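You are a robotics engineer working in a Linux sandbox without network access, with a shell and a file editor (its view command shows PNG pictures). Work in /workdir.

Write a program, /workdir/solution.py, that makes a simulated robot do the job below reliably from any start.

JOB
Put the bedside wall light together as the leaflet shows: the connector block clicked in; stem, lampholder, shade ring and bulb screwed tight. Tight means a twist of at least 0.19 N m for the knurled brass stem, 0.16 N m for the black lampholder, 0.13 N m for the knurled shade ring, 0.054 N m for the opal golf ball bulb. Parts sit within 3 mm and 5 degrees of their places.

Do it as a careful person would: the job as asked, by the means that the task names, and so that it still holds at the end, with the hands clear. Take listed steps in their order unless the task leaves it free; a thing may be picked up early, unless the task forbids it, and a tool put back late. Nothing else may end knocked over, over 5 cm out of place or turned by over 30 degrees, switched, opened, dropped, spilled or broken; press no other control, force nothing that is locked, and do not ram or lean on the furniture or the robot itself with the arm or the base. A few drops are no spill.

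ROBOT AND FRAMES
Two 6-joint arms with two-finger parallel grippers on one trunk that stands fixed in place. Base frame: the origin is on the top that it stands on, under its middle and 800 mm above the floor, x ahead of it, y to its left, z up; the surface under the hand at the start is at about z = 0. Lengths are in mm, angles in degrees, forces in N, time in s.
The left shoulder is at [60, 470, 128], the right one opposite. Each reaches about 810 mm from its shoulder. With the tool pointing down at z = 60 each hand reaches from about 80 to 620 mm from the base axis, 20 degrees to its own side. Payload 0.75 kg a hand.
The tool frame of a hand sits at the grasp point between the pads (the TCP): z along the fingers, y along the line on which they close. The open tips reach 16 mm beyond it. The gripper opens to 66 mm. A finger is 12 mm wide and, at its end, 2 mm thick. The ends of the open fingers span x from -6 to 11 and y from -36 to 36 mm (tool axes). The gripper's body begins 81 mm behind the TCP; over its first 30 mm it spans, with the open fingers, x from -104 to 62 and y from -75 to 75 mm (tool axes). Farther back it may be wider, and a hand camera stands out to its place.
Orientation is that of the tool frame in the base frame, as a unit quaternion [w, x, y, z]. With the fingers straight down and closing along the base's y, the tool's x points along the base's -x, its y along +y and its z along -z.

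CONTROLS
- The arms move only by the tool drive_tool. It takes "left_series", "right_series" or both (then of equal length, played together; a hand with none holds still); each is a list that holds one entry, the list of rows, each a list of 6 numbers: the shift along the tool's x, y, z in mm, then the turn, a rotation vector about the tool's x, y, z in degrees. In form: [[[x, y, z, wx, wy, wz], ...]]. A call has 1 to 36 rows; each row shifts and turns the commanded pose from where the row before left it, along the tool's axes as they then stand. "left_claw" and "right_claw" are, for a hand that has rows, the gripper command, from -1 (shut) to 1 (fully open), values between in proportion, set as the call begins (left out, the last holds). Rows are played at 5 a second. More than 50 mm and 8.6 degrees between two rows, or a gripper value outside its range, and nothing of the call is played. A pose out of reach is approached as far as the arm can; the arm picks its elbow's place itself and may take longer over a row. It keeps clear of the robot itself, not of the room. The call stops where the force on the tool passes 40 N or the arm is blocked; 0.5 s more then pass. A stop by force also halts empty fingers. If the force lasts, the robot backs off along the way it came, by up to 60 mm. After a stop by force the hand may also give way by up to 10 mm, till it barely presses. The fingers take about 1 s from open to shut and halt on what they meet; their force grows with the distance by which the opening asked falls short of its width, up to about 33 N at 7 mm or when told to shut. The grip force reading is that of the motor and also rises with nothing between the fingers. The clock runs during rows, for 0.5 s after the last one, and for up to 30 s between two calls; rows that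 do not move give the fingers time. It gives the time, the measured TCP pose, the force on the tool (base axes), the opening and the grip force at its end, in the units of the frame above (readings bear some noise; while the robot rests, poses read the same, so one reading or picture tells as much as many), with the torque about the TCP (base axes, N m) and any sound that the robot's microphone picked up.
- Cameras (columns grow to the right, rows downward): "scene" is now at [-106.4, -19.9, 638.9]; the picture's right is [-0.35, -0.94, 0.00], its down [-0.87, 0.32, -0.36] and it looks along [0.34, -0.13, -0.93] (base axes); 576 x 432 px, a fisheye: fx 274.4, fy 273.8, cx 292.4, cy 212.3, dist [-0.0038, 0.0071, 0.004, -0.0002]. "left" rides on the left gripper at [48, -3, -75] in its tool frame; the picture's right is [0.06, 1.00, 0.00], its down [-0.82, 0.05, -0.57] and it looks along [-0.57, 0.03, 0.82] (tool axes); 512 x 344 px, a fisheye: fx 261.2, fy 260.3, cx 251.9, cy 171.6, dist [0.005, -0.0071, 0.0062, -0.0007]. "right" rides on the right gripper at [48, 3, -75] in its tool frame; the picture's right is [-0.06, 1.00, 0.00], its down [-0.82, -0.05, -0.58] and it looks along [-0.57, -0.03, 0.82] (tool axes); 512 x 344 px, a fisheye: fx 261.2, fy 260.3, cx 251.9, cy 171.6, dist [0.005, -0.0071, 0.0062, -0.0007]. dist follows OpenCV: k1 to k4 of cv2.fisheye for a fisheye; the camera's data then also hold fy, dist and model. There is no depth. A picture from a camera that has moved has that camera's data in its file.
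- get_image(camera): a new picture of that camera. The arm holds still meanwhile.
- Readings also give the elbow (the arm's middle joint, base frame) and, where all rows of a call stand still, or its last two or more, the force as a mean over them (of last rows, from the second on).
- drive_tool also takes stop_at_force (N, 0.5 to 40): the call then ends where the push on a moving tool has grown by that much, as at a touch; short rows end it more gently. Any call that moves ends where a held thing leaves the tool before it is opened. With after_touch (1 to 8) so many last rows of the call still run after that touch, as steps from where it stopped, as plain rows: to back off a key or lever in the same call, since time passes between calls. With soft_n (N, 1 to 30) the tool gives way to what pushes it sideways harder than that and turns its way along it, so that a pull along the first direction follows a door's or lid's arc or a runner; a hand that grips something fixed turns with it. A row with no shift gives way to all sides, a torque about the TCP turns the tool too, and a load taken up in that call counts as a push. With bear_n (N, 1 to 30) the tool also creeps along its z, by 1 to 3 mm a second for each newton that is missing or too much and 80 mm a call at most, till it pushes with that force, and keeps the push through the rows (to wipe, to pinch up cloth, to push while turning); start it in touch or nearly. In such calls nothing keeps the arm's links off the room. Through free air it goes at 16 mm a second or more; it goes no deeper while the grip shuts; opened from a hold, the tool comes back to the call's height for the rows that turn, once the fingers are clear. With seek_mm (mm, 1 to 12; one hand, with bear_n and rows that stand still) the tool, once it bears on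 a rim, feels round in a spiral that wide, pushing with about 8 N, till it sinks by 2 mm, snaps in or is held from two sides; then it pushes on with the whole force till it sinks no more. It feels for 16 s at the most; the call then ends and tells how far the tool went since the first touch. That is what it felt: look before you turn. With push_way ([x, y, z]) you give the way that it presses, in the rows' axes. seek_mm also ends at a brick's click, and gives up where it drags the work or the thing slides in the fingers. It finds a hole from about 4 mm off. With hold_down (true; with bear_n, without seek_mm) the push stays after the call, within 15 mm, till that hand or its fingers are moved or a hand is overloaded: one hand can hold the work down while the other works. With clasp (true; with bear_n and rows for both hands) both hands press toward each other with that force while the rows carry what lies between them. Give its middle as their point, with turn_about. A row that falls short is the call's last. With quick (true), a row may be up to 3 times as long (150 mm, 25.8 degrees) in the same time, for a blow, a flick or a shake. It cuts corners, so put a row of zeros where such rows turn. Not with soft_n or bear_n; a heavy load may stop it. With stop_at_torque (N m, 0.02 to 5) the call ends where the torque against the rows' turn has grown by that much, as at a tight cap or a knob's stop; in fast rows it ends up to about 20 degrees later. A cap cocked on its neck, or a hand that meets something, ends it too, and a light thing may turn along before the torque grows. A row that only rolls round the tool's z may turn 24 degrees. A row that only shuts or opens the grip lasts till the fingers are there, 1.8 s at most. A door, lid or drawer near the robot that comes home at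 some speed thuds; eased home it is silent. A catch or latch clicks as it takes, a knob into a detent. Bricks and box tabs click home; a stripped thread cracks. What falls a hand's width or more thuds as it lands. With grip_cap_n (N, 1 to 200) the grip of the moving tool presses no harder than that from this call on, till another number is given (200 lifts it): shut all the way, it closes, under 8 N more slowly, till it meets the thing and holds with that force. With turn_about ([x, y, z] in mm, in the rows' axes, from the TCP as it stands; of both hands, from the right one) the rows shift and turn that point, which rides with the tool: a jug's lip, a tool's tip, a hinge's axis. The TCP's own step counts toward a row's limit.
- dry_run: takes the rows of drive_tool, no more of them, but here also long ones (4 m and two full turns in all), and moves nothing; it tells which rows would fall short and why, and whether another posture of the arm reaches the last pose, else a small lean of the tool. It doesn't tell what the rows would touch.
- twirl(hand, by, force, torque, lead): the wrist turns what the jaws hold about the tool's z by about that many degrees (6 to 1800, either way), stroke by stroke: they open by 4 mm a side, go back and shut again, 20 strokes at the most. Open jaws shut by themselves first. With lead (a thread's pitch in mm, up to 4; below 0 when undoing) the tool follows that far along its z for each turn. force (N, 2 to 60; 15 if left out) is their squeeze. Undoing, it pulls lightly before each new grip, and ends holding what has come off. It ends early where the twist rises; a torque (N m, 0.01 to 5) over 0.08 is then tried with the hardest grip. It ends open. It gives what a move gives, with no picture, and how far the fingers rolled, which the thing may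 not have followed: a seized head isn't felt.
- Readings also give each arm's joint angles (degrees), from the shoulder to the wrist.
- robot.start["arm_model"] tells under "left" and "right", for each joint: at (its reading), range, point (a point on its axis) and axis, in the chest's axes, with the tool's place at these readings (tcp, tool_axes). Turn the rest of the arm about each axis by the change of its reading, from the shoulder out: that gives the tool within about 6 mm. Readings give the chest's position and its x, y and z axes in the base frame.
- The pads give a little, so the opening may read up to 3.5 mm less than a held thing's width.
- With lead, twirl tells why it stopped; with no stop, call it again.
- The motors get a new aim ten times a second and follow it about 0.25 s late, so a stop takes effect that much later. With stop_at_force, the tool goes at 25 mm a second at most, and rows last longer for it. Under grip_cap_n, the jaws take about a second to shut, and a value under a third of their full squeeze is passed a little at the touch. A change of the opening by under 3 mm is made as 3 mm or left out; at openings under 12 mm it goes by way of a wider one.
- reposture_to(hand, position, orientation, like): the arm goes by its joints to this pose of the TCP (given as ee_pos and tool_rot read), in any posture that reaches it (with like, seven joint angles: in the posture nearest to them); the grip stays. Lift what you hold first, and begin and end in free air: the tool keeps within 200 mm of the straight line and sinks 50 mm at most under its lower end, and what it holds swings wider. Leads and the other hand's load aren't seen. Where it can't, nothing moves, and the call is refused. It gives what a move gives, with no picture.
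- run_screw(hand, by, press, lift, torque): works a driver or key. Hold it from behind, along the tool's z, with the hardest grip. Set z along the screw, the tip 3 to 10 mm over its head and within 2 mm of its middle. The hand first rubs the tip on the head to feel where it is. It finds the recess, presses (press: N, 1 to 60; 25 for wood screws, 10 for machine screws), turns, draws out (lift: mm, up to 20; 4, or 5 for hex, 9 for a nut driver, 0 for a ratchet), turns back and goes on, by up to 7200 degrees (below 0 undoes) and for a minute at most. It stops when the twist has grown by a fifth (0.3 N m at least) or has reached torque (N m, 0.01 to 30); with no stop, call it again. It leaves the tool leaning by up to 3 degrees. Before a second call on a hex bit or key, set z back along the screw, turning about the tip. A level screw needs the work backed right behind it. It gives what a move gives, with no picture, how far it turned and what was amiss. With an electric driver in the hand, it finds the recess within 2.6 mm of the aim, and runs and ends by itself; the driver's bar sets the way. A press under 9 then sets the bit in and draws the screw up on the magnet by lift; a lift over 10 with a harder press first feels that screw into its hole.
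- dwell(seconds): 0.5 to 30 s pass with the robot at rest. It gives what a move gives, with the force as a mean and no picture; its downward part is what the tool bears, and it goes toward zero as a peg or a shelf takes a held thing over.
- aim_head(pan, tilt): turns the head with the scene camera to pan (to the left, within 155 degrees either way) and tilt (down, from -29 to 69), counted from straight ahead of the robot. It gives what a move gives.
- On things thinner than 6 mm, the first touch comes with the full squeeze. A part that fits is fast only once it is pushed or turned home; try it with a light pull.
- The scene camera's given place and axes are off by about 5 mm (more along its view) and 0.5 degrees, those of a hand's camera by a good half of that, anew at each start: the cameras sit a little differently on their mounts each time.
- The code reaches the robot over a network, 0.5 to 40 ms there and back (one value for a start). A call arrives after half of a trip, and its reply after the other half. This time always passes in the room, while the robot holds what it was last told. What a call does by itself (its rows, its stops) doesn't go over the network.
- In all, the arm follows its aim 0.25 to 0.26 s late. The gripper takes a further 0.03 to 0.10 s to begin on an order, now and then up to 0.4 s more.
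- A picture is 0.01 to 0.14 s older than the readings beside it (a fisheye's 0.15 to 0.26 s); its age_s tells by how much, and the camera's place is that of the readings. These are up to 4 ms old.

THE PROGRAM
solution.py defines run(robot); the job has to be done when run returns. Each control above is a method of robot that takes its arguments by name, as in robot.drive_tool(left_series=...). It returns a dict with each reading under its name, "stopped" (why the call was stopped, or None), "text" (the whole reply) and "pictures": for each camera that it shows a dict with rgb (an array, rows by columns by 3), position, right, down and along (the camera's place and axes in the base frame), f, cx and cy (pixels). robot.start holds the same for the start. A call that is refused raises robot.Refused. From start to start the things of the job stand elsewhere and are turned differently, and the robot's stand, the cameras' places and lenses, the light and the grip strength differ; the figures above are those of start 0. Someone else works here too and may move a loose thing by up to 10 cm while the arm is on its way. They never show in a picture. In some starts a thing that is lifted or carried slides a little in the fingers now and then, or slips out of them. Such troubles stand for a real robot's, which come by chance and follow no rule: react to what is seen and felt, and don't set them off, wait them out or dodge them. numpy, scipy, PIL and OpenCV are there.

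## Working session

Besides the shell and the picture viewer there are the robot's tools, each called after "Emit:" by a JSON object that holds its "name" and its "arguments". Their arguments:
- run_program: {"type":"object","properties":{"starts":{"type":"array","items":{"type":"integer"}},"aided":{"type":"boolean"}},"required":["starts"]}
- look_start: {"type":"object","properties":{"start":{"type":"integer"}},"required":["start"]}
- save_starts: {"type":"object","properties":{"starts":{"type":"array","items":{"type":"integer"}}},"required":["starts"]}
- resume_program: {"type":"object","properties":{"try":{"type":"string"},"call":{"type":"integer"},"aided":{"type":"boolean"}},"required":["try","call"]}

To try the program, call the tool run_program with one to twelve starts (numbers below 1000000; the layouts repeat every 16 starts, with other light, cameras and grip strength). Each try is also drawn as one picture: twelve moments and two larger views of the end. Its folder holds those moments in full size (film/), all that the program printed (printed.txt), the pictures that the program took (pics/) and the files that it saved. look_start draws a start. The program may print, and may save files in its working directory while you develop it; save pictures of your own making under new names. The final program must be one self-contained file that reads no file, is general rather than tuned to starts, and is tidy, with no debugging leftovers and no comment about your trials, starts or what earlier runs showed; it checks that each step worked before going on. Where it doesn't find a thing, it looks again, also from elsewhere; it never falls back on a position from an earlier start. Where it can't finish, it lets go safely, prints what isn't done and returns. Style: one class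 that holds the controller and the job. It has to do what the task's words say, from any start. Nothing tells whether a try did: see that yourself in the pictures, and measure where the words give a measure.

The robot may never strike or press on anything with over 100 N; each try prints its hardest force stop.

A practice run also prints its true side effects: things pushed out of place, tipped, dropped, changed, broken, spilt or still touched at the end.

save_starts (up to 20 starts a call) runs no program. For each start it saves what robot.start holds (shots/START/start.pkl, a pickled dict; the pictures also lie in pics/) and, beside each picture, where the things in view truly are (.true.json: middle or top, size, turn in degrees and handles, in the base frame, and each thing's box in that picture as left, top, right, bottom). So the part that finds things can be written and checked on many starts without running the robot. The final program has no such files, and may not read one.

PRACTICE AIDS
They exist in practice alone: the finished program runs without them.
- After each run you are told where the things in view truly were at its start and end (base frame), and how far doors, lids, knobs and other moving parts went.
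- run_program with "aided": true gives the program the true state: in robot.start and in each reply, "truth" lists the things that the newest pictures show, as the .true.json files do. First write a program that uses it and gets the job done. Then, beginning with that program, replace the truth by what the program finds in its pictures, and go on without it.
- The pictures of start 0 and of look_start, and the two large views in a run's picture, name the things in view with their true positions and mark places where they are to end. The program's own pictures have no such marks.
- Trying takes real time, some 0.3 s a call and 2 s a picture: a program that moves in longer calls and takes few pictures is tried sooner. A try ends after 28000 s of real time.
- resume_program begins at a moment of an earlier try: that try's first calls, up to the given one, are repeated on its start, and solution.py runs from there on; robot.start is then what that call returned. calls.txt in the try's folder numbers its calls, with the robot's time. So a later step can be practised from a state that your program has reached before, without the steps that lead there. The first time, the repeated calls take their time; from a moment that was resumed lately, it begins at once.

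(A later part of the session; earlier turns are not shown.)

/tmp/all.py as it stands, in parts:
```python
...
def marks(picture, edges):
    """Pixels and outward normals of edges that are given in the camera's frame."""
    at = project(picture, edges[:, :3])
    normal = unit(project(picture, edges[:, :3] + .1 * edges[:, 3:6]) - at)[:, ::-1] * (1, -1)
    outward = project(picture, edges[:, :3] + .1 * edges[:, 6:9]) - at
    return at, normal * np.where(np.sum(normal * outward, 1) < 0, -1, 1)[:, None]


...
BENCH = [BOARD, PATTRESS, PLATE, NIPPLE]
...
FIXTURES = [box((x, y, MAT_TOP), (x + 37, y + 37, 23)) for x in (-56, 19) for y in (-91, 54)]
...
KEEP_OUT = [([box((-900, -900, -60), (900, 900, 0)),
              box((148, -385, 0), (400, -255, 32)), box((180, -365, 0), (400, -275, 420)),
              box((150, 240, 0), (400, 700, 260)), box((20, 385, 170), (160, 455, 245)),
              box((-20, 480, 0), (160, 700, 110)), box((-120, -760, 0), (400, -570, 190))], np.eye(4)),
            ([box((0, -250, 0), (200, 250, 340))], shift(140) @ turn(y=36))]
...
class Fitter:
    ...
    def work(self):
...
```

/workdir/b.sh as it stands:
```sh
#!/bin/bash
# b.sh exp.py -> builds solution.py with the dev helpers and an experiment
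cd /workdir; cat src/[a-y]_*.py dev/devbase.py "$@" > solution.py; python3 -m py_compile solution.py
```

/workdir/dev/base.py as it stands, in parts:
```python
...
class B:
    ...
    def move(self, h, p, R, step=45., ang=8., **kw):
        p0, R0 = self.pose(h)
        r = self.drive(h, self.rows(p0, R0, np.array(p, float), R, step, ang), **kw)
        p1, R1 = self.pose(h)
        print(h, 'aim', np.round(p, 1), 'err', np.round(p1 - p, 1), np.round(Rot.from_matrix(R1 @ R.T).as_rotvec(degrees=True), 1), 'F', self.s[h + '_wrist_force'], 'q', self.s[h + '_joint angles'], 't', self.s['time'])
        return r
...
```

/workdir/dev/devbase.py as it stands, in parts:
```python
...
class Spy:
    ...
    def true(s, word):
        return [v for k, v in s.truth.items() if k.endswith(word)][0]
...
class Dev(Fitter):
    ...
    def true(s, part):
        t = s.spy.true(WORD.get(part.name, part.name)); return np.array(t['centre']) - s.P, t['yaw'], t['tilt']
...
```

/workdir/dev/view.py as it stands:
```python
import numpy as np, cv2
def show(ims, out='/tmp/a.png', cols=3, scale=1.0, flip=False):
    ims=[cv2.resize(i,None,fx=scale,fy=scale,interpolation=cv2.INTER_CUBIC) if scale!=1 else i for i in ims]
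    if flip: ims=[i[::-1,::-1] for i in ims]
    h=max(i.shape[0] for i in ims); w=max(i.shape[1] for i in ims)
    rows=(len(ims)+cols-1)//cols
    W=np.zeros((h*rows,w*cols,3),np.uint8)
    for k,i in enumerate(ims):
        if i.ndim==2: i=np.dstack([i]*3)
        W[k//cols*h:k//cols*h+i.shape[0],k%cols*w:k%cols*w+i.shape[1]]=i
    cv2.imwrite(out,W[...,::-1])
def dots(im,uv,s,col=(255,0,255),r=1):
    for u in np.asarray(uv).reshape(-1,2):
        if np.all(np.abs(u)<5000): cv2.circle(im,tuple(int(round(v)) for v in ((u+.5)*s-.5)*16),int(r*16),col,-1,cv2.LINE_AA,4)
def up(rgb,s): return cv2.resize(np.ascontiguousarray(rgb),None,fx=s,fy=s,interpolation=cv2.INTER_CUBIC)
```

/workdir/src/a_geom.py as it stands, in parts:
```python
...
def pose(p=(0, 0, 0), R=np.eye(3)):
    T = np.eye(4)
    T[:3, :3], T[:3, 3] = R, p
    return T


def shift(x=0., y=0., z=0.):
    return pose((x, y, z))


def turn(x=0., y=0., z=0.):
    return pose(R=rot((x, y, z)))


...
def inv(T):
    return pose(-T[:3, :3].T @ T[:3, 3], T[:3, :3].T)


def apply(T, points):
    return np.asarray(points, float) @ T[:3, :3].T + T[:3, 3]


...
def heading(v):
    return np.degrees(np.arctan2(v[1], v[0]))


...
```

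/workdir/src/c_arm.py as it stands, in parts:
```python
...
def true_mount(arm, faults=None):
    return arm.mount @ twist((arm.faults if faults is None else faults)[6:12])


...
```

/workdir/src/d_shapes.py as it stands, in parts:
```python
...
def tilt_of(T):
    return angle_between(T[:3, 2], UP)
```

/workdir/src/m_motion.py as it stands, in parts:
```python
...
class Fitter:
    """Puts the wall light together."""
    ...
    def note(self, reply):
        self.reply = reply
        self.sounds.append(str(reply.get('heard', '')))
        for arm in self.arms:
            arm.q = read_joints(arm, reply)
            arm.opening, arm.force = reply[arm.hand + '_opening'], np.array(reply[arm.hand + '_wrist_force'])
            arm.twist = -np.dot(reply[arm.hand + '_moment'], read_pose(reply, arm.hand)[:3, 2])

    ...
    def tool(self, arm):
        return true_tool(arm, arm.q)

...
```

```bash
cd /workdir; cat src/p_job.py src/z_run.py; cat dev/devbase.py; cat dev/lib.py
```

```text
    # ------------------------------------------------------------- fitting

    def on_lamp(self, part):
        """Whether the part is on its post or in its socket, at whatever height."""
        offset = part.pose[:3, 3] - part.seat[:3, 3]
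        return np.hypot(*offset[:2]) < 6 and -4 < offset[2] < part.entry + 2 and tilt_of(part.pose) < 25

    def insert(self, arm, part, end):
        """Lowers the held part over its post or into its socket; where it lands on the rim, tries round about."""
        self.carry(arm, shift(z=part.entry + HOVER) @ end)
        bite = min(3., .45 * part.entry)
        for count, offset in enumerate(PECKS):
            over = shift(*offset, part.entry + 2.5) @ end
            if count:
                self.check_hold(arm, self.slide(arm, shift(z=3) @ over @ inv(arm.grip), .2))
                self.measure_held(arm)
            self.hover(arm, over)
            reached = self.lower(arm, shift(z=-4.5 - bite) @ over)
            self.touched()
            if reached[2, 3] < end[2, 3] + part.entry - bite:
                return pose(np.r_[reached[:2, 3], end[2, 3]], end[:3, :3])
        raise RuntimeError('it does not go in')

    def press(self, arm, tool):
        """Presses ever harder beyond a pose of the tool; tells whether something clicked."""
        for depth in range(3, 19, 3):
            moved = self.slide(arm, shift(z=-depth) @ tool, .15, free=False, still=2)
            if self.clicked() or not moved or arm.force[2] > 34:
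                break
        return self.clicked()

    def clicked(self):
        return any('snap' in sound or 'click' in sound for sound in self.sounds)

    def click_in(self, arm, part, end):
        """Presses the block home between the fingers or, failing that, with their shut tips."""
        home = self.press(arm, end @ inv(arm.grip))
        self.release(arm)
        self.withdraw(arm)
        if not home:
            tool = pose(end[:3, 3] + 14 * UP, self.tool(arm)[:3, :3]) @ shift(-4, 0, -16.5)
            self.spread(arm, 0)
            self.settle(arm, shift(z=5) @ tool)
            home = self.press(arm, tool)
            self.withdraw(arm)
        demand(home, 'it did not click in')

    def wound_back(self, arm, tool):
        """The tool's pose, turned about the lamp's axis to where a clockwise stroke begins."""
        for _ in range(2):
            tool = turn(z=arm.sense * motor_angles(arm, tool)[5] + STROKE / 2) @ tool
        return tool

    def stroke(self, arm, part, push):
        """Turns the part clockwise as far as the wrist goes; tells whether it ran freely."""
        tool, before = self.tool(arm), arm.sense * arm.q[5]
        angles = np.linspace(0, STROKE / 2 - before, 23)[1:]
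        middle = pose(part.pose[:3, 3] * (1, 1, 0))
        path = [motor_angles(arm, shift(z=-push * min(1, a / 60) - part.thread.pitch * a / 360)
                             @ middle @ turn(z=-a) @ inv(middle) @ tool) for a in angles]
        free = self.follow(arm, path, 1.4, still=2, free=False, stop_at_torque=max(.07, .6 * part.thread.tight))
        sunk = part.thread.pitch * (arm.sense * arm.q[5] - before) / 360
        part.pose = shift(z=max(part.seat[2, 3], part.pose[2, 3] - sunk))
        self.touched()
        return free

    def tighten(self, arm, part):
        """Turns on in small steps with a firm grip; tells whether the twist got to its mark."""
        mark = 1.5 * part.thread.tight + ROLL_FRICTION
        self.shut(arm, part.squeeze)
        for _ in range(25):
            if arm.twist >= mark or arm.sense * arm.command[5] > STROKE / 2 + 8:
                break
            step = np.clip((mark - arm.twist) / ROLL_STIFFNESS, .4, 2.5)
            self.send(arm, [arm.command + np.r_[np.zeros(5), arm.sense * step]] * 3)
        return arm.twist >= mark

    def regrip(self, arm, part):
        """Turns the open hand back round a part that is on its thread, and takes it anew."""
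        hold = part.thread.hold
        tool = self.wound_back(arm, shift(z=part.pose[2, 3]) @ hold.tool)
        demand(self.follow(arm, [motor_angles(arm, tool)], 1.5), 'the hand met something')
        fit = self.fit_part(part, [self.snap(arm)], part.pose, (.7, .7, 2, 1.5, 1.5, .1))
        if fit.share > .5:
            part.pose = shift(z=max(part.seat[2, 3], (part.pose[2, 3] + fit.pose[2, 3]) / 2))
        self.settle(arm, tool, .8, 4)
        self.shut(arm, part.thread.squeeze)
        arm.width = hold.width
        demand(self.holding(arm), 'it is no longer on its thread')

    def reach_thread(self, part):
        """Brings an open hand down round a part that stands on its thread; gives that arm."""
        hold = part.thread.hold
        moves = [Record(arm=arm, hold=hold, cost=0, poses=[]) for arm in self.arms]
        moves = self.narrow(moves, part, shift(z=part.pose[2, 3]), 0)
        demand(moves, 'no hand can turn it')
        arm = moves[0].arm
        self.track_lamp(arm)
        grasp = apply(part.pose, (0, 0, apply(hold.tool, (0, 0, 5))[2]))
        tool = self.wound_back(arm, shift(z=part.pose[2, 3]) @ hold.tool)
        self.travel(arm, motor_angles(arm, shift(*grasp[:2], BACK) @ tool))
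        self.spread(arm, min(hold.width + GAPE, 66))
        self.settle(arm, shift(*grasp[:2], 24) @ tool, 1.2)
        demand(self.slide(arm, shift(*grasp[:2]) @ tool, .15), 'the fingers met something')
        self.shut(arm, part.thread.squeeze)
        arm.width = hold.width
        demand(self.holding(arm), 'it is no longer on its thread')
        self.slide(arm, tool, .1, free=False)
        part.pose = shift(z=part.pose[2, 3])
        return arm

    def screw(self, arm, part):
        """Screws the part that the hand grips down stroke by stroke, till it is tight."""
        arm.held, tight = None, False
        for count in range(int(part.entry / part.thread.pitch) + 8):
            if count:
                self.regrip(arm, part)
            tight = not self.stroke(arm, part, .7 if count else 2.5) and self.tighten(arm, part)
            self.release(arm, 12)
            if tight:
                break
        self.withdraw(arm)
        demand(tight, 'it does not get tight')

    def install(self, part, move):
        """Fits the part that the hand holds."""
        arm, end = move.arm, move.end
        turning = part.thread is not None and move.hold is part.thread.hold
        if turning:
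            end = self.wound_back(arm, end @ inv(arm.grip)) @ arm.grip
        self.sounds = []
        end = self.insert(arm, part, end)
        if part is self.parts[0]:
            self.click_in(arm, part, end)
        elif turning:
            self.shut(arm, part.thread.squeeze)
            self.screw(arm, part)
        else:
            self.lower(arm, shift(z=part.entry - 8 if part.thread else -1.5) @ end)
            self.release(arm)
            self.withdraw(arm)
        self.touched()
        return turning or part.thread is None

    def check_seat(self, part):
        """Measures from two sides how the part sits on the lamp."""
        middle, pictures = apply(part.seat, part.middle), []
        for _ in range(2):
            picture = self.look_at(middle, 135 + part.radius, tilts=(20, 35, 50),
                                   unlike=pictures[0].pose[:3, 3] if pictures else None)
            pictures += [picture] if picture else []
        demand(pictures, 'its seat can not be seen')
        fit = max((self.fit_part(part, pictures, shift(z=z) @ part.seat, (2, 2, 3, 4, 4, 4))
                   for z in (0, part.entry / 3, 2 * part.entry / 3, part.entry)), key=lambda f: f.support)
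        demand(fit.share > .4, 'it is not on the lamp')
        part.pose, part.leads = fit.pose, None
        miss = untwist(inv(part.seat) @ fit.pose)
        demand(np.linalg.norm(apply(fit.pose, part.middle) - middle) < 2.7
               and np.linalg.norm(miss[3:5 if part.round else 6]) < 4.5, 'it does not sit right')

    def recover(self, move):
        """Gets the hands empty and clear after a setback; what is held goes back where it was taken."""
        for arm in self.arms:
            if arm.held:
                try:
                    self.check_hold(arm, self.slide(arm, shift(z=arm.held.entry + HOVER) @ self.tool(arm), .2))
                    self.put_down(arm, move.start)
                except (RuntimeError, self.robot.Refused):
                    arm.held = None
            if not arm.parked and (arm.opening < 64 or self.clearance(arm, [arm.q], self.bodies(), hand_balls(66)) < 12):
                arm.width = max(arm.opening, 10)
                self.release(arm)
                self.withdraw(arm)

    def fit(self, part):
        """Gets one part onto the lamp, trying anew after setbacks."""
        setbacks, move = 0, None
        for _ in range(16):
            try:
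                self.find(part)
                if part.thread and self.on_lamp(part):
                    self.screw(self.reach_thread(part), part)
                else:
                    move = self.choose_move(part)
                    if move.final:
                        self.track_lamp(move.arm)
                    self.pick(part, move)
                    if not move.final:
                        self.put_down(move.arm, move.end)
                        continue
                    if not self.install(part, move):
                        part.leads = None
                        continue
                self.check_seat(part)
                part.fitted = True
                return
            except (RuntimeError, self.robot.Refused) as trouble:
                setbacks += 1
                print(f'{part.name}: {trouble}')
                self.recover(move)
                if setbacks == 8:
                    break
        raise RuntimeError(f'the {part.name} could not be fitted')

    def work(self):
        try:
            self.find_bench()
            self.survey()
            self.learn_arms()
            for part in self.parts:
                self.fit(part)
                print(f'{part.name}: fitted')
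        except (RuntimeError, self.robot.Refused) as trouble:
            print(f'Stopped: {trouble}.')
        for arm in self.arms:
            try:
                self.park(arm)
            except (RuntimeError, self.robot.Refused) as trouble:
                print(f'The {arm.hand} arm is not parked: {trouble}.')
        undone = [part.name for part in self.parts if not part.fitted]
        print('Not done: ' + ', '.join(undone) + '.' if undone else 'The wall light is put together.')


def run(robot):
    Fitter(robot).work()


import pickle, time
np.set_printoptions(precision=2, suppress=True, linewidth=200)
class Spy:
    def __init__(s, robot):
        s.r = robot; s.start = robot.start; s.Refused = robot.Refused; s.calls = []; s.truth = {}; s.see(robot.start)
    def see(s, r):
        t = r.get('truth') or []
        for x in (t['things'] if isinstance(t, dict) else t): s.truth[x['name']] = x
    def __getattr__(s, name):
        def call(**k):
            r = getattr(s.r, name)(**k); s.see(r)
            if name == 'get_image': s.last = r['pictures'][k['camera']]
            s.calls.append((name, k, {a: b for a, b in r.items() if a != 'pictures'}))
            return r
        return call
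    def true(s, word):
        return [v for k, v in s.truth.items() if k.endswith(word)][0]
def tool_at(p, yaw=0., tilt=0., toward=0.):
    """yaw about vertical, then the hand leans by tilt toward heading `toward`."""
    return pose(p, rot(tilt * np.array([-np.sin(np.radians(toward)), np.cos(np.radians(toward)), 0])) @ rot((0, 0, yaw)) @ DOWN)
WORD = {'brass cover': 'cover', 'lampholder': 'black lampholder', 'shade ring': 'ring', 'shade': 'dish shade'}
class Dev(Fitter):
    def __init__(s, robot):
        s.spy = Spy(robot); Fitter.__init__(s, s.spy); s.pics = []; s.t0 = time.time(); s.out = open('log.txt', 'w')
        s.P = np.array(s.spy.true('pattress')['centre']) * (1, 1, 0) if s.spy.truth else None
    def say(s, *a): print('%.0f' % s.reply['time'], *a, file=s.out, flush=True)
    def true(s, part):
        t = s.spy.true(WORD.get(part.name, part.name)); return np.array(t['centre']) - s.P, t['yaw'], t['tilt']
    def snap(s, arm):
        p = Fitter.snap(s, arm); s.pics.append(Record(png=cv2.imencode('.png', s.spy.last['rgb'])[1], data={k: v for k, v in s.spy.last.items() if k != 'rgb'}, n=len(s.spy.calls), hand=arm.hand, pose=p.pose, q=p.q, opening=arm.opening, mount=true_mount(arm), held=arm.held and arm.held.name, grip=arm.grip, poses={x.name: x.pose for x in s.parts}, truth=dict(s.spy.truth))); return p
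    def state(s, arm, tag):
        r = s.reply; T = s.tool(arm); h = arm.hand; extra = ''
        if arm.held: H = T @ arm.grip; extra = 'part %s tilt %.1f' % (H[:3, 3], angle_between(H[:3, 2], UP))
        heard = [l for l in r['text'].split('\n') if not l.startswith(('left', 'right', 'time', 'chest', 'head', 'truth'))]
        s.say(tag, h[0], T[:3, 3], extra, 'o %.1f g %.0f' % (arm.opening, arm.squeeze), 'F', arm.force, 'Mz', r[h + '_moment'][2], ' '.join(heard)[:400])
    def boot(s):
        for a in s.arms: a.base = shift(*-s.P)
        for p in s.parts: s.guess(p)
        for a in s.arms: s.travel(a, s.home(a))
        for a in s.arms: s.learn_arm(a); s.travel(a, s.home(a)); s.say(a.hand, len(a.sightings), a.faults)
    def guess(s, p):
        c, yaw, tilt = s.true(p); p.pose = shift(*c) @ turn(z=yaw) @ turn(y=tilt) @ shift(*-p.middle)
    def locate(s, p):
        s.guess(p); c, yaw, tilt = s.true(p); a = s.arms[int(c[1] + s.P[1] < -20)]
        s.travel(s.other(a), s.home(s.other(a))); s.travel(a, s.viewpoint(a, c, 170)); pic = s.snap(a); s.guess(p); c, yaw, tilt = s.true(p)
        if tilt > 3:
            C = [shift(*c) @ turn(z=h) @ turn(y=tilt) @ shift(*-p.middle) for h in range(0, 360, 8)]; V = inv(pic.pose)
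            p.pose = max(C, key=lambda T: edge_scores(pic, visible_edges(pic, p.solids, V @ T), (V @ T)[None])[0])
        f = s.fit_part(p, pic, p.pose, (3, 3, 1, 2, 2, 6)); p.pose = f.pose; s.say('located', p.name, f.x, '%.2f' % f.share); return a
    def check(s, arm, p, tag=''):
        s.snap(arm); s.say('  truth', tag, p.name, *s.true(p))
    def save(s): pickle.dump(dict(pics=s.pics, calls=s.spy.calls, P=s.P), open('log.pkl', 'wb'))
    def carry(s, p, target, holds, rise):
        a = s.locate(p); t = time.process_time()
        for b in s.arms: s.travel(b, s.home(b)) if b is not a else 0
        plan = s.plan(p, p.pose, target, holds, rise); s.say('plan', p.name, plan and (plan.arm.hand, plan.hold.tilt, round(plan.cost, 1)), '%.1fs' % (time.process_time() - t))
        if plan.arm is not a: s.travel(a, s.home(a))
        a = plan.arm; f = s.pick(p, plan); s.state(a, 'picked %s %.2f' % (f.x, f.share))
        f = s.measure_held(a); s.say('held', f.x, '%.2f %d' % (f.share, f.count), 'truth', *s.true(p), 'mine', apply(p.pose, p.middle))
        s.say('travel', s.travel(a, motor_angles(a, shift(z=rise) @ plan.end @ inv(a.grip))))
        f = s.measure_held(a); s.say('held', f.x, '%.2f %d' % (f.share, f.count), 'truth', *s.true(p), 'mine', apply(p.pose, p.middle))
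        return a, plan
    def lower(s, a, T, **k): s.slide(a, T @ inv(a.grip), .1, free=False, still=2, **k)
    def rolled(s, a, q, by):
        return q + np.r_[0, 0, 0, 0, 0, a.sense * by]
    def stroke(s, a, p, by, drop, grip, stop, tag=''):
        """one stroke from where the hand is"""
        s.send(a, [a.command] * 7, 0, grip_cap_n=grip); q0 = a.q.copy()
        goal = s.rolled(a, motor_angles(a, shift(z=-drop) @ s.tool(a)), by)
        s.follow(a, [goal], 1.4, still=3, free=False, stop_at_torque=stop)
        s.state(a, 'stroke %s %.0f' % (tag, a.sense * (a.q[5] - q0[5]))); return bool(s.reply['stopped'])
    def upright(s, a, z, roll, xy=(0, 0)):
        q = motor_angles(a, pose((*xy, z), DOWN)); q[5] = a.sense * roll; return q
    def screw(s, a, p, width, pitch, grip, stop, n, height):
        for i in range(n):
            if i:
                s.spread(a, min(66, width + 10)); s.snap(a); c, yaw, tilt = s.true(p); s.say('   truth', c, yaw, tilt, s.spy.true('pattress')['centre'], s.spy.true('pattress')['tilt'])
                z = c[2] - p.middle[2] + height + 10; s.follow(a, [s.upright(a, z, -165, c[:2])], 1.5); s.settle(a, true_tool(a, s.upright(a, z, -165, c[:2])), .8)
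            if s.stroke(a, p, 330, pitch + (3 if i == 0 else .5), grip, stop): return True
    def tighten(s, a, p, grip, upto, step=1.):
        s.send(a, [a.command] * 7, 0, grip_cap_n=grip); q0 = a.q[5]
        for i in range(40):
            s.send(a, [s.rolled(a, a.command, step)] * 4); m = -s.reply[a.hand + '_moment'][2]
            s.say('   tight', '%.2f' % (a.sense * (a.q[5] - q0)), '%.2f' % (a.sense * (a.command[5] - a.q[5])), m, s.reply.get('heard', ''))
            if abs(m) > upto: break
    def insert(s, a, plan, p, above, to):
        z = (shift(z=above) @ p.seat @ plan.hold.tool)[2, 3]
        s.follow(a, [s.upright(a, z + 6, -165)]); f = s.measure_held(a); s.say('held', f.x, '%.2f %d' % (f.share, f.count))
        H = true_tool(a, s.upright(a, z, -165)) @ a.grip; T = pose((0, 0, p.seat[2, 3] + above), H[:3, :3])
        s.hover(a, T); s.state(a, 'hover'); s.check(a, p)
        s.lower(a, shift(z=to - above) @ T); s.state(a, 'down'); s.check(a, p)
    def drop_on(s, p, rise, above, width, over=2):
        a, plan = s.carry(p, p.seat, p.holds, rise)
        s.hover(a, shift(z=above) @ plan.end); s.state(a, 'hover'); s.check(a, p)
        s.lower(a, shift(z=-over) @ plan.end); s.state(a, 'down'); s.check(a, p)
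        if p.name == 'connector block': s.send(a, [a.command] * 10, bear_n=25); s.state(a, 'bear')
        s.let_go(a, width); s.check(a, p)
    def stand(s, p, width):
        a, plan = s.carry(p, shift(-100, 60, 12), p.holds, 25)
        s.hover(a, shift(z=6) @ plan.end); s.lower(a, shift(z=-1) @ plan.end); s.state(a, 'down'); s.let_go(a, width); s.check(a, p)
import sys, pickle, glob, json, time
sys.path.insert(0,'/workdir/dev')
open('/tmp/all.py','w').write(''.join(open(f).read() for f in sorted(glob.glob('/workdir/src/[a-y]_*.py'))))
exec(compile(open('/tmp/all.py').read(),'/tmp/all.py','exec'))
from view import *
np.set_printoptions(precision=2,suppress=True,linewidth=170)
def draw(im,pic,solids,T,s,others=(),col=(255,0,255),r=.8):
    e=visible_edges(pic,solids,T,others)
    if len(e): dots(im,project(pic,apply(T,e[:,:3])),s,col,r)
def qmat(q): return Rotation.from_quat([q[1],q[2],q[3],q[0]]).as_matrix()
def fit_dims(make,d,items,iters=6,spread=(10,10,10,4,4,4),reach=3,prior=3.,verbose=True,basis=None):
    """items: list of [pic,T,others]; T is refined in place within spread. make(d)->solids"""
    d=np.array(d,float); d0=d.copy(); n=len(d); spread=np.array(spread,float)
    for it in range(iters):
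        S=make(d); H=np.eye(n)/prior**2; g=(d0-d)/prior**2; sh=[]
        Sd=[make(d+1e-3*k) for k in np.eye(n)]
        for item in items:
            pic,T,oth=item
            f=fit_edges([(pic,S,lambda x:T@twist(x),oth)],spread,reaches=(reach,2)); T=item[1]=T@twist(f.x); sh.append(f.share)
            eye=inv(T)[:3,3]; e=np.vstack([s.edges(eye) for s in S]); P=apply(T,e[:,:3])
            ok=shown(pic,project(pic,P))&in_sight(P,[(S,T)]+list(oth))
            E=[np.vstack([s.edges(eye) for s in SS]) for SS in Sd]
            if any(len(x)!=len(e) for x in E) or ok.sum()<8: continue
            e=e[ok]; at,nn=marks(pic,move_edges(T,e)); o,c=find_edges(pic,at,nn,e[:,9:],reach)
            A=np.array([np.sum((project(pic,apply(T,x[ok,:3]))-at)*nn,1)*1e3 for x in E]+[np.sum((project(pic,apply(T@twist(x),e[:,:3]))-at)*nn,1)*100 for x in .01*np.eye(6)]).T
            w=c/(1+(o/(reach/2))**2)**2*(np.abs(A).max(1)<30); M=A.T@(A*w[:,None]); v=A.T@(w*o); K=M[:n,n:]@np.linalg.inv(M[n:,n:]+np.diag(spread**-2))
            H+=M[:n,:n]-K@M[n:,:n]; g+=v[:n]-K@v[n:]
        d=d+np.linalg.solve(H,g)
    if verbose: print(d,'sd',np.sqrt(np.diag(np.linalg.inv(H))),'share',np.mean(sh).round(2),np.min(sh).round(2))
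    return d
def crop(pic,centre,half,n=300,gamma=.7,draws=()):
    """upright pinhole crop about a bench point"""
    c=apply(inv(pic.pose),centre); z=unit(c); x=unit(np.cross(z,pic.pose[2,:3]+1e-3*np.array([0,1,0]))); y=np.cross(z,x); g=np.linspace(-half,half,n); u,v=np.meshgrid(g,g)
    im=(255*(cv2.remap(pic.rgb,project(pic,c+u[...,None]*x+v[...,None]*y).astype(np.float32),None,cv2.INTER_CUBIC).clip(0,255)/255)**gamma).astype(np.uint8)
    for S,T,*oth in draws:
        T=inv(pic.pose)@T; P=apply(T,visible_edges(pic,S,T,*oth)[:,:3]); P=P*(np.linalg.norm(c)/(P@z))[:,None]
        dots(im,(np.c_[P@x,P@y]/half+1)*(n-1)/2,1,(255,0,255),.9)
    return im
def fit_shape(make,d,groups,iters=8,reach=3,prior=2.,spread=(5,5,5,4,4,4)):
    """groups: [T_bench, pictures]; shared dims d"""
    d=np.array(d,float)+.013; d0=d.copy(); n=len(d); spread=np.array(spread,float)
    for it in range(iters):
        S=make(d); H=np.eye(n)/prior**2; g=(d0-d)/prior**2; sh=[]; Sd=[make(d+1e-3*k) for k in np.eye(n)]
        for item in groups:
            T0=item[0]
            f=fit_edges([(p,S,lambda x,p=p:inv(p.pose)@T0@twist(x),()) for p in item[1]],spread,reaches=(reach,2) if it else (8,6,4,3)); item[0]=T0@twist(f.x); sh.append(f.share)
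            M=np.zeros((n+6,n+6)); v=np.zeros(n+6)
            for pic in item[1]:
                T=inv(pic.pose)@item[0]; eye=inv(T)[:3,3]; e=np.vstack([s.edges(eye) for s in S]); P=apply(T,e[:,:3])
                ok=shown(pic,project(pic,P))&in_sight(P,[(S,T)]); E=[np.vstack([s.edges(eye) for s in SS]) for SS in Sd]
                if any(len(x)!=len(e) for x in E) or ok.sum()<8: continue
                e=e[ok]; at,nn=marks(pic,move_edges(T,e)); o,c=find_edges(pic,at,nn,e[:,9:],reach)
                A=np.array([np.sum((project(pic,apply(T,x[ok,:3]))-at)*nn,1)*1e3 for x in E]+[np.sum((project(pic,apply(T@twist(x),e[:,:3]))-at)*nn,1)*100 for x in .01*np.eye(6)]).T
                w=c/(1+(o/(reach/2))**2)**2*(np.abs(A).max(1)<30); M+=A.T@(A*w[:,None]); v+=A.T@(w*o)
            K=M[:n,n:]@np.linalg.inv(M[n:,n:]+np.diag(spread**-2)); H+=M[:n,:n]-K@M[n:,:n]; g+=v[:n]-K@v[n:]
        d=d+np.linalg.solve(H,g)
    print(d,'sd',np.sqrt(np.diag(np.linalg.inv(H))),'share',np.round(sh,2))
    for T,_ in groups: print('   at',T[:3,3],'tilt %.1f'%angle_between(T[:3,2],UP),'head %.0f'%heading(T[:3,2]))
    return d
from PIL import Image
def load_run(run):
    D=pickle.load(open(f'/workdir/runs/{run}/log.pkl','rb'))
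    for r in D['pics']:
        b=f'/workdir/runs/{run}/pics/{r.n:03d}_{r.hand}'; r.file=b
    return D
def load_pic(r):
    if hasattr(r,'png'): d=dict(r.data); d['rgb']=cv2.imdecode(r.png,1)
    else: d=json.load(open(r.file+'.json')); d['rgb']=np.array(Image.open(r.file+'.png').convert('RGB'))
    p=develop(d); p.pose=r.pose
    if r.hand!='scene': p.q=r.q; hide_fingers(p,r.mount,r.opening)
    return p
PARTS={p.name:p for p in make_parts()}
def overlay(r,names=None,s=1.5,gamma=.6):
    p=load_pic(r); im=up((255*(p.rgb/255)**gamma).astype(np.uint8),s)
    for n,T in r.poses.items():
        if T is not None and (names is None or n in names): draw(im,p,PARTS[n].solids,inv(p.pose)@T,s)
    cv2.drawContours(im,[(c*s).astype(np.int32) for c in cv2.findContours(p.hidden,1,1)[0]],-1,(0,255,0),1)
    im=np.ascontiguousarray(im[::-1,::-1]) if r.hand!='scene' else im; cv2.putText(im,str(r.n),(5,20),0,.6,(255,255,0),2); return im
```

View /workdir/start0/pics/000_scene.png

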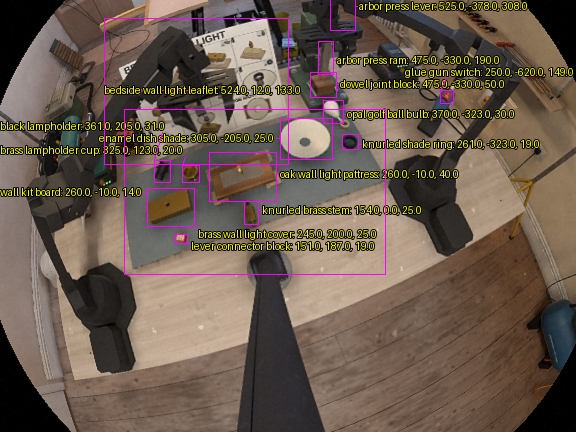

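```bash
cd /workdir; ls runs runs/009*; cat runs/009_start*/calls.txt | head -8; cat dev/view.py; python3 - <<'E'
import json,glob
d=json.load(open(sorted(glob.glob('shots/0/pics/*scene.true.json')+glob.glob('shots/0/*scene.true.json'))[0]))
T=d['things'] if isinstance(d,dict) else d
for t in T: print({k:v for k,v in t.items() if k!='box'})
E
```

```text
runs:
002_start3
003_start0
004_start0
004_start6
005_start16
006_start0
007_start0
007_start4
008_start0
009_start0

runs/009_start0:
calls.txt
film
film.png
log.pkl
log.txt
pics
printed.txt
solution.py
1 3.2 s drive_tool
2 6.3 s drive_tool
3 9.4 s drive_tool
4 9.4 s get_image
5 13.4 s drive_tool
6 13.4 s get_image
7 19.5 s drive_tool
8 19.5 s get_image
import numpy as np, cv2
def show(ims, out='/tmp/a.png', cols=3, scale=1.0, flip=False):
    ims=[cv2.resize(i,None,fx=scale,fy=scale,interpolation=cv2.INTER_CUBIC) if scale!=1 else i for i in ims]
    if flip: ims=[i[::-1,::-1] for i in ims]
    h=max(i.shape[0] for i in ims); w=max(i.shape[1] for i in ims)
    rows=(len(ims)+cols-1)//cols
    W=np.zeros((h*rows,w*cols,3),np.uint8)
    for k,i in enumerate(ims):
        if i.ndim==2: i=np.dstack([i]*3)
        W[k//cols*h:k//cols*h+i.shape[0],k%cols*w:k%cols*w+i.shape[1]]=i
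    cv2.imwrite(out,W[...,::-1])
def dots(im,uv,s,col=(255,0,255),r=1):
    for u in np.asarray(uv).reshape(-1,2):
        if np.all(np.abs(u)<5000): cv2.circle(im,tuple(int(round(v)) for v in ((u+.5)*s-.5)*16),int(r*16),col,-1,cv2.LINE_AA,4)
def up(rgb,s): return cv2.resize(np.ascontiguousarray(rgb),None,fx=s,fy=s,interpolation=cv2.INTER_CUBIC)
{'name': 'brass wall light cover', 'centre': [245.0, 200.0, 25.0], 'size': [120.0, 56.0, 26.0], 'yaw': -90.0, 'tilt': 0, 'foot_top_z': [12.0, 38.0]}
{'name': 'brass lampholder cup', 'centre': [325.0, 123.0, 20.0], 'size': [44.0, 44.0, 16.0], 'yaw': -23.0, 'tilt': 0, 'foot_top_z': [12.0, 28.0]}
{'name': 'enamel dish shade', 'centre': [305.0, -205.0, 25.0], 'size': [140.0, 140.0, 25.0], 'yaw': -90.0, 'tilt': 0, 'foot_top_z': [12.0, 37.0]}
{'name': 'lever connector block', 'centre': [151.0, 187.0, 19.0], 'size': [24.0, 18.0, 14.0], 'yaw': -117.0, 'tilt': 0, 'foot_top_z': [12.0, 26.0]}
{'name': 'knurled brass stem', 'centre': [154.0, 0.0, 25.0], 'size': [25.0, 25.0, 55.0], 'yaw': -1.0, 'tilt': 90, 'foot_top_z': [12.0, 37.0]}
{'name': 'black lampholder', 'centre': [361.0, 205.0, 31.0], 'size': [40.0, 40.0, 50.0], 'yaw': 139.0, 'tilt': 102, 'foot_top_z': [6.0, 56.0]}
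{'name': 'knurled shade ring', 'centre': [261.0, -323.0, 19.0], 'size': [43.0, 43.0, 13.0], 'yaw': -8.0, 'tilt': 0, 'foot_top_z': [12.0, 25.0]}
{'name': 'opal golf ball bulb', 'centre': [370.0, -323.0, 30.0], 'size': [45.0, 45.0, 76.0], 'yaw': 170.0, 'tilt': 75, 'foot_top_z': [-4.0, 64.0]}
{'name': 'arbor press ram', 'centre': [475.0, -330.0, 190.0], 'moves': 'slides', 'axis': [0.0, 0.0, -1.0], 'now': -0.0, 'shut_open': [0.0, 40.0]}
{'name': 'fluted dowel', 'centre': [475.0, -330.0, 82.0], 'moves': 'slides', 'axis': [0.0, 0.0, -1.0], 'now': 0.0, 'shut_open': [0.0, 25.0]}
{'name': 'arbor press lever', 'centre': [525.0, -378.0, 308.0], 'handles': [[542.0, -380.0, 410.0]], 'moves': 'turns', 'axis': [0.0, -1.0, 0.0], 'pivot': [510.0, -380.0, 215.0], 'now': -0.0, 'shut_open': [0.0, 100.0]}
{'name': 'oak wall light pattress', 'centre': [260.0, -10.0, 40.0], 'size': [160.0, 90.0, 56.0], 'yaw': -90.0, 'tilt': 0, 'foot_top_z': [12.0, 68.0]}
{'name': 'dowel joint block', 'centre': [475.0, -330.0, 50.0], 'size': [60.0, 60.0, 40.0], 'yaw': -90.0, 'tilt': 0, 'foot_top_z': [30.0, 70.0]}
{'name': 'wall kit board', 'centre': [260.0, -10.0, 14.0], 'size': [720.0, 280.0, 28.0], 'yaw': -90.0, 'tilt': 0, 'foot_top_z': [0.0, 28.0]}
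{'name': 'bedside wall light leaflet', 'centre': [524.0, 12.0, 133.0], 'size': [420.0, 193.0, 265.0], 'yaw': -90.0, 'tilt': 0, 'foot_top_z': [0.0, 265.0]}
{'name': 'glue gun switch', 'centre': [250.0, -620.0, 149.0], 'handles': [[254.0, -628.0, 155.0]], 'moves': 'turns', 'axis': [0.87, 0.5, 0.0], 'pivot': [250.0, -620.0, 146.0], 'now': -8.0, 'shut_open': [-8.0, 8.0]}
```

```bash
cd /workdir; mkdir -p dev/old; mv dev/x[1-4].py dev/devbase.py dev/old/; cat > dev/devbase.py <<'E'


import pickle, time, traceback, base64, zlib, sys
np.set_printoptions(precision=1, suppress=True, linewidth=250, floatmode='fixed')
CHECKPOINT = None
class Spy:
    def __init__(s, robot):
        s.r = robot; s.start = robot.start; s.Refused = robot.Refused; s.calls = []; s.truth = {}; s.fresh = set(); s.see(robot.start); s.base = 0; s.dev = None
    def see(s, r):
        t = r.get('truth') or []
        t = t['things'] if isinstance(t, dict) else t
        if t and r.get('pictures'): s.fresh = {x['name'] for x in t}
        for x in t: s.truth[x['name']] = x
    def __getattr__(s, name):
        def call(**k):
            try: r = getattr(s.r, name)(**k)
            except s.Refused as e:
                s.dev.say('REFUSED', name, e); s.calls.append((name, k, {'refused': str(e)})); raise
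            s.see(r)
            if name == 'get_image': s.last = r['pictures'][k['camera']]
            s.calls.append((name, k, {a: b for a, b in r.items() if a not in ('pictures', 'truth')}))
            if r.get('stopped') or r.get('heard'): s.dev.say('!!', r.get('stopped'), '|', r.get('heard'))
            return r
        return call
    def true(s, word):
        return ([v for k, v in s.truth.items() if k.endswith(word)] + [None])[0]
WORD = {'brass cover': 'cover', 'lampholder': 'black lampholder', 'shade ring': 'ring', 'shade': 'dish shade'}
def brief(v):
    if isinstance(v, np.ndarray) and v.shape == (4, 4): return '<%s t%.1f h%.0f>' % (v[:3, 3], tilt_of(v), heading(v[:3, 2] if 10 < tilt_of(v) < 170 else v[:3, 0]))
    if isinstance(v, Record):
        if hasattr(v, 'side'): return v.hand
        if hasattr(v, 'name'): return v.name
        if hasattr(v, 'share'): return 'fit(%.2f of %d x%s%s)' % (v.share, v.count, v.x[:6], ' score %.2f' % v.score if hasattr(v, 'score') else '')
        if hasattr(v, 'final'): return 'move(%s tilt %d w %d final %s %s -> %s)' % (v.arm.hand, v.hold.tilt, v.hold.width, v.final, brief(v.start), brief(v.end))
        return 'rec'
    if isinstance(v, (float, np.floating)): return '%.1f' % v
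    if isinstance(v, (tuple, list)): return '(' + ','.join(brief(x) for x in v[:4]) + ')'
    return str(v)[:80]
LOGGED = 'find_bench learn_arms track_lamp survey locate find measure_held choose_move confirm pick carry hover lower release withdraw put_down insert press click_in stroke tighten regrip reach_thread screw install check_seat recover fit park shut'.split()
LOGGED += [n for n in 'finish inspect examine'.split() if hasattr(Fitter, n)]
class Dev(Fitter):
    def __init__(s, robot):
        s.spy = Spy(robot); s.spy.dev = s; s.pics = []; s.out = open('log.txt', 'w'); s.depth = 0; s.marks = {}; s.t0 = time.process_time()
        if CHECKPOINT:
            c = pickle.loads(zlib.decompress(base64.b64decode(CHECKPOINT))); now = robot.start; s.spy.start = c['start']; Fitter.__init__(s, s.spy); s.spy.base = c['n']; s.spy.truth = dict(c['truth'], **s.spy.truth)
            for a, d in zip(s.arms, c['arms']): vars(a).update(d); a.held = a.held and [p for p in s.parts if p.name == a.held][0]
            for p, d in zip(s.parts, c['parts']): vars(p).update(d)
            s.parts[0].seat[1, 3] = c['clip']; s.scenery = KEEP_OUT + [(BENCH + FIXTURES, np.eye(4))]; s.landmarks = BENCH[1:]; s.note(now); s.resumed = True
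        else: Fitter.__init__(s, s.spy); s.resumed = False
        for name in LOGGED:
            if hasattr(s, name): setattr(s, name, s.wrap(name, getattr(s, name)))
    def n(s): return s.spy.base + len(s.spy.calls)
    def say(s, *a): print('%4d %4.0f' % (s.n(), s.reply['time']), ' ' * s.depth + ' '.join(str(x) for x in a), file=s.out, flush=True)
    def mark(s, tag):
        start = dict(s.spy.start); start['pictures'] = {k: dict(v, rgb=v['rgb'][:8, :8]) for k, v in start['pictures'].items()}
        s.marks[s.n()] = dict(tag=tag, n=s.n(), start=start, truth=dict(s.spy.truth), clip=s.parts[0].seat[1, 3],
                              arms=[dict(vars(a), held=a.held and a.held.name) for a in s.arms], parts=[{k: getattr(p, k) for k in ('pose', 'leads', 'fitted')} for p in s.parts])
        s.marks[s.n()] = pickle.loads(pickle.dumps(s.marks[s.n()])); s.say('== MARK', tag)
    def wrap(s, name, f):
        def g(*a, **k):
            if name == 'park' and a[0].parked: return f(*a, **k)
            if name == 'find': s.mark(a[0].name)
            big = name in ('find_bench learn_arms locate find pick put_down insert click_in screw install check_seat recover fit reach_thread track_lamp'.split())
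            if big: s.say('>', name, *[brief(x) for x in a])
            s.depth += 1; t = time.process_time()
            try: r = f(*a, **k)
            except RuntimeError as e:
                s.depth -= 1
                if not hasattr(e, 'told'): e.told = 1; s.say('XX', name, e, *[s.state(x) for x in a if hasattr(x, 'side')])
                raise
            s.depth -= 1; extra = [s.state(x) for x in a if hasattr(x, 'side')] if name not in ('park', 'track_lamp') else []
            if name in ('locate', 'check_seat', 'confirm', 'regrip'): extra += [s.versus(x) for x in a if hasattr(x, 'name')]
            if name == 'measure_held': extra = [s.versus(a[0].held), 'grip', brief(a[0].grip)]
            if name == 'survey': extra = ['\n' + ' ' * 14 + s.versus(p) + ' leads %d' % len(p.leads or ()) for p in s.parts if not p.fitted]
            if name == 'learn_arms': extra = ['\n   %s %d %s' % (x.hand, len(x.sightings), x.faults) for x in s.arms] + ['clip', s.parts[0].seat[1, 3]]
            if name == 'find_bench': extra = [brief(inv(s.arms[0].base))]
            t = time.process_time() - t
            s.say('<' if big else '-', name, '' if r is None else brief(r), *extra, 'cpu %.0f' % t if t > 3 else ''); return r
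        return g
    def bench(s):
        t = s.spy.true('pattress')
        return t and shift(*t['centre'][:2]) @ turn(z=wrap(t['yaw'] + 90, 180))
    def true(s, part):
        t = s.spy.true(WORD.get(part.name, part.name))
        return t and s.bench() is not None and (apply(inv(s.bench()), t['centre']), t['yaw'], t['tilt'], t['name'] in s.spy.fresh)
    def versus(s, part):
        t = s.true(part)
        if part.pose is None: return '%s: unknown; true %s' % (part.name, t and t[0])
        m = apply(part.pose, part.middle); text = '%s: mine %s t%.1f' % (part.name, m, tilt_of(part.pose))
        return text + (' ERR%s %s t%d y%d' % ('' if t[3] else '(stale)', m - t[0], t[2], t[1]) if t else '')
    def state(s, arm):
        T = s.tool(arm); extra = ''
        if arm.held: H = T @ arm.grip; extra = ' foot %s t%.1f' % (H[:3, 3], tilt_of(H))
        return '[%s %s t%.0f r%.0f%s o%.1f F%s tw%.2f]' % (arm.hand[0], T[:3, 3], 180 - tilt_of(T), arm.sense * arm.q[5], extra, arm.opening, arm.force, arm.twist)
    def keep(s, p, arm):
        s.pics.append(Record(png=cv2.imencode('.png', s.spy.last['rgb'])[1], data={k: v for k, v in s.spy.last.items() if k != 'rgb'}, n=s.n(), hand=arm.hand if arm else 'scene', pose=p.pose,
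                             hidden=cv2.imencode('.png', p.hidden)[1], poses={x.name: x.pose for x in s.parts}, truth=dict(s.spy.truth), fresh=set(s.spy.fresh), fitted=[x.name for x in s.parts if x.fitted],
                             **(dict(q=p.q, opening=arm.opening, mount=true_mount(arm), held=arm.held and arm.held.name, grip=arm.grip, sighted=arm.sighted, sightings=len(arm.sightings)) if arm else {})))
    def snap(s, arm):
        k = len(arm.sightings); p = Fitter.snap(s, arm); s.keep(p, arm)
        s.say('. snap', arm.hand, p.pose[:3, 3], 'SIGHT' if len(arm.sightings) > k else '', 'sd', np.round(np.sqrt(np.diag(arm.doubt)[12:14]), 1), arm.faults[12:14], arm.sighted); return p
    def overview(s):
        p = Fitter.overview(s); s.keep(p, None); return p
    def save(s): pickle.dump(dict(pics=s.pics, calls=s.spy.calls, marks=s.marks, base=s.spy.base), open('log.pkl', 'wb'))
    def find_bench(s):
        if not s.resumed: Fitter.find_bench(s)
    def learn_arms(s):
        if not s.resumed: Fitter.learn_arms(s)
    def survey(s):
        if s.resumed and not s.spy.calls and not s.marks: return
        Fitter.survey(s)
    def fit(s, part):
        if part.fitted: return
        if s.parts.index(part) >= s.upto: raise RuntimeError('dev stop')
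        Fitter.fit(s, part); s.save()
    upto = 99
def run(robot):
    d = Dev(robot)
    try: main(d)
    except Exception: d.say(traceback.format_exc()); print(traceback.format_exc()[-600:])
    d.say('cpu', time.process_time() - d.t0); d.save()
def main(d): d.work()
E
cat > dev/ck.py <<'E'
"""ck.py RUN CALL -> writes /tmp/ck.py with the checkpoint"""
import sys,pickle,zlib,base64
D=pickle.load(open(f'/workdir/runs/{sys.argv[1]}/log.pkl','rb'))
if len(sys.argv)<3: print({k:v['tag'] for k,v in D['marks'].items()})
else: open('/tmp/ck.py','w').write('CHECKPOINT=%r\n'%base64.b64encode(zlib.compress(pickle.dumps(D['marks'][int(sys.argv[2])]))))
E
echo "Dev.upto=2" > /tmp/e.py; ./b.sh /tmp/e.py
```

```text
(no output)
```

Emit:
{"name": "run_program", "arguments": {"starts": [0], "aided": true}}

```text
start 0: the program ran to its end; ended at 225 s after 115 calls; force stops 0; side effects: none; picture: runs/010_start0/film.png
truly, at the start (base frame, mm): brass wall light cover middle [245.0, 200.0, 25.0], turned -90.0 degrees; brass lampholder cup middle [325.0, 123.0, 20.0], turned -23.0 degrees; enamel dish shade middle [305.0, -205.0, 25.0], turned -90.0 degrees; lever connector block middle [151.0, 187.0, 19.0], turned -117.0 degrees; knurled brass stem middle [154.0, 0.0, 25.0], turned -1.0 degrees; black lampholder middle [361.0, 205.0, 31.0], turned 139.0 degrees; knurled shade ring middle [261.0, -323.0, 19.0], turned -8.0 degrees; opal golf ball bulb middle [370.0, -323.0, 30.0], turned 170.0 degrees; arbor press ram middle [475.0, -330.0, 190.0], slid to -0.0 (shut 0.0, open 40.0); fluted dowel middle [475.0, -330.0, 82.0], slid to 0.0 (shut 0.0, open 25.0); arbor press lever middle [525.0, -378.0, 308.0], turned to -0.0 degrees (shut 0.0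, open 100.0); oak wall light pattress middle [260.0, -10.0, 40.0], turned -90.0 degrees; dowel joint block middle [475.0, -330.0, 50.0], turned -90.0 degrees; wall kit board middle [260.0, -10.0, 14.0], turned -90.0 degrees; bedside wall light leaflet middle [524.0, 12.0, 133.0], turned -90.0 degrees; glue gun switch middle [250.0, -620.0, 149.0], turned to -8.0 degrees (shut -8.0, open 8.0)
truly, at the end (base frame, mm): brass wall light cover middle [259.0, -11.0, 43.0], turned -90.0 degrees; brass lampholder cup middle [325.0, 123.0, 20.0], turned -23.0 degrees; enamel dish shade middle [305.0, -205.0, 25.0], turned -90.0 degrees; knurled brass stem middle [154.0, 0.0, 25.0], turned -1.0 degrees; black lampholder middle [361.0, 205.0, 31.0], turned 139.0 degrees; knurled shade ring middle [261.0, -323.0, 19.0], turned -8.0 degrees; opal golf ball bulb middle [370.0, -323.0, 30.0], turned 170.0 degrees; drill driver chuck middle [337.0, 410.0, 208.0], turned to -0.0 degrees (shut 0.0, open 360.0); glue gun switch middle [250.0, -620.0, 149.0], turned to -8.0 degrees (shut -8.0, open 8.0); oak wall light pattress middle [260.0, -11.0, 40.0], turned -90.0 degrees; wall kit board middle [260.0, -10.0, 14.0], turned -90.0 degrees
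truly, parts that move: arbor press ram slides from 0 (shut) to 40 (open) mm: -0 at the start, -0 to -0 on the way, -0 at the end; fluted dowel slides from 0 (shut) to 25 (open) mm: 0 at the start, 0 to 0 on the way, 0 at the end; arbor press lever turns from 0 (shut) to 100 (open) degrees: -0 at the start, -0 to -0 on the way, -0 at the end; glue gun switch turns from -8 (shut) to 8 (open) degrees: -8 at the start, -8 to -8 on the way, -8 at the end; drill driver trigger slides from 0 (shut) to 8 (open) mm: -0 at the start, -0 to -0 on the way, -0 at the end; drill driver battery release button slides from 0 (shut) to 4 (open) mm: -0 at the start, -0 to -0 on the way, -0 at the end; glue gun trigger slides from 0 (shut) to 12 (open) mm: -0 at the start, -0 to -0 on the way, -0 at the end; drill driver chuck turns from 0 (shut) to 360 (open) degrees: -0 at the start, -0 to -0 on the way, -0 at the end
connector block: fitted
brass cover: fitted
Stopped: dev stop.
Not done: stem, cup, lampholder, shade, shade ring, bulb.
```

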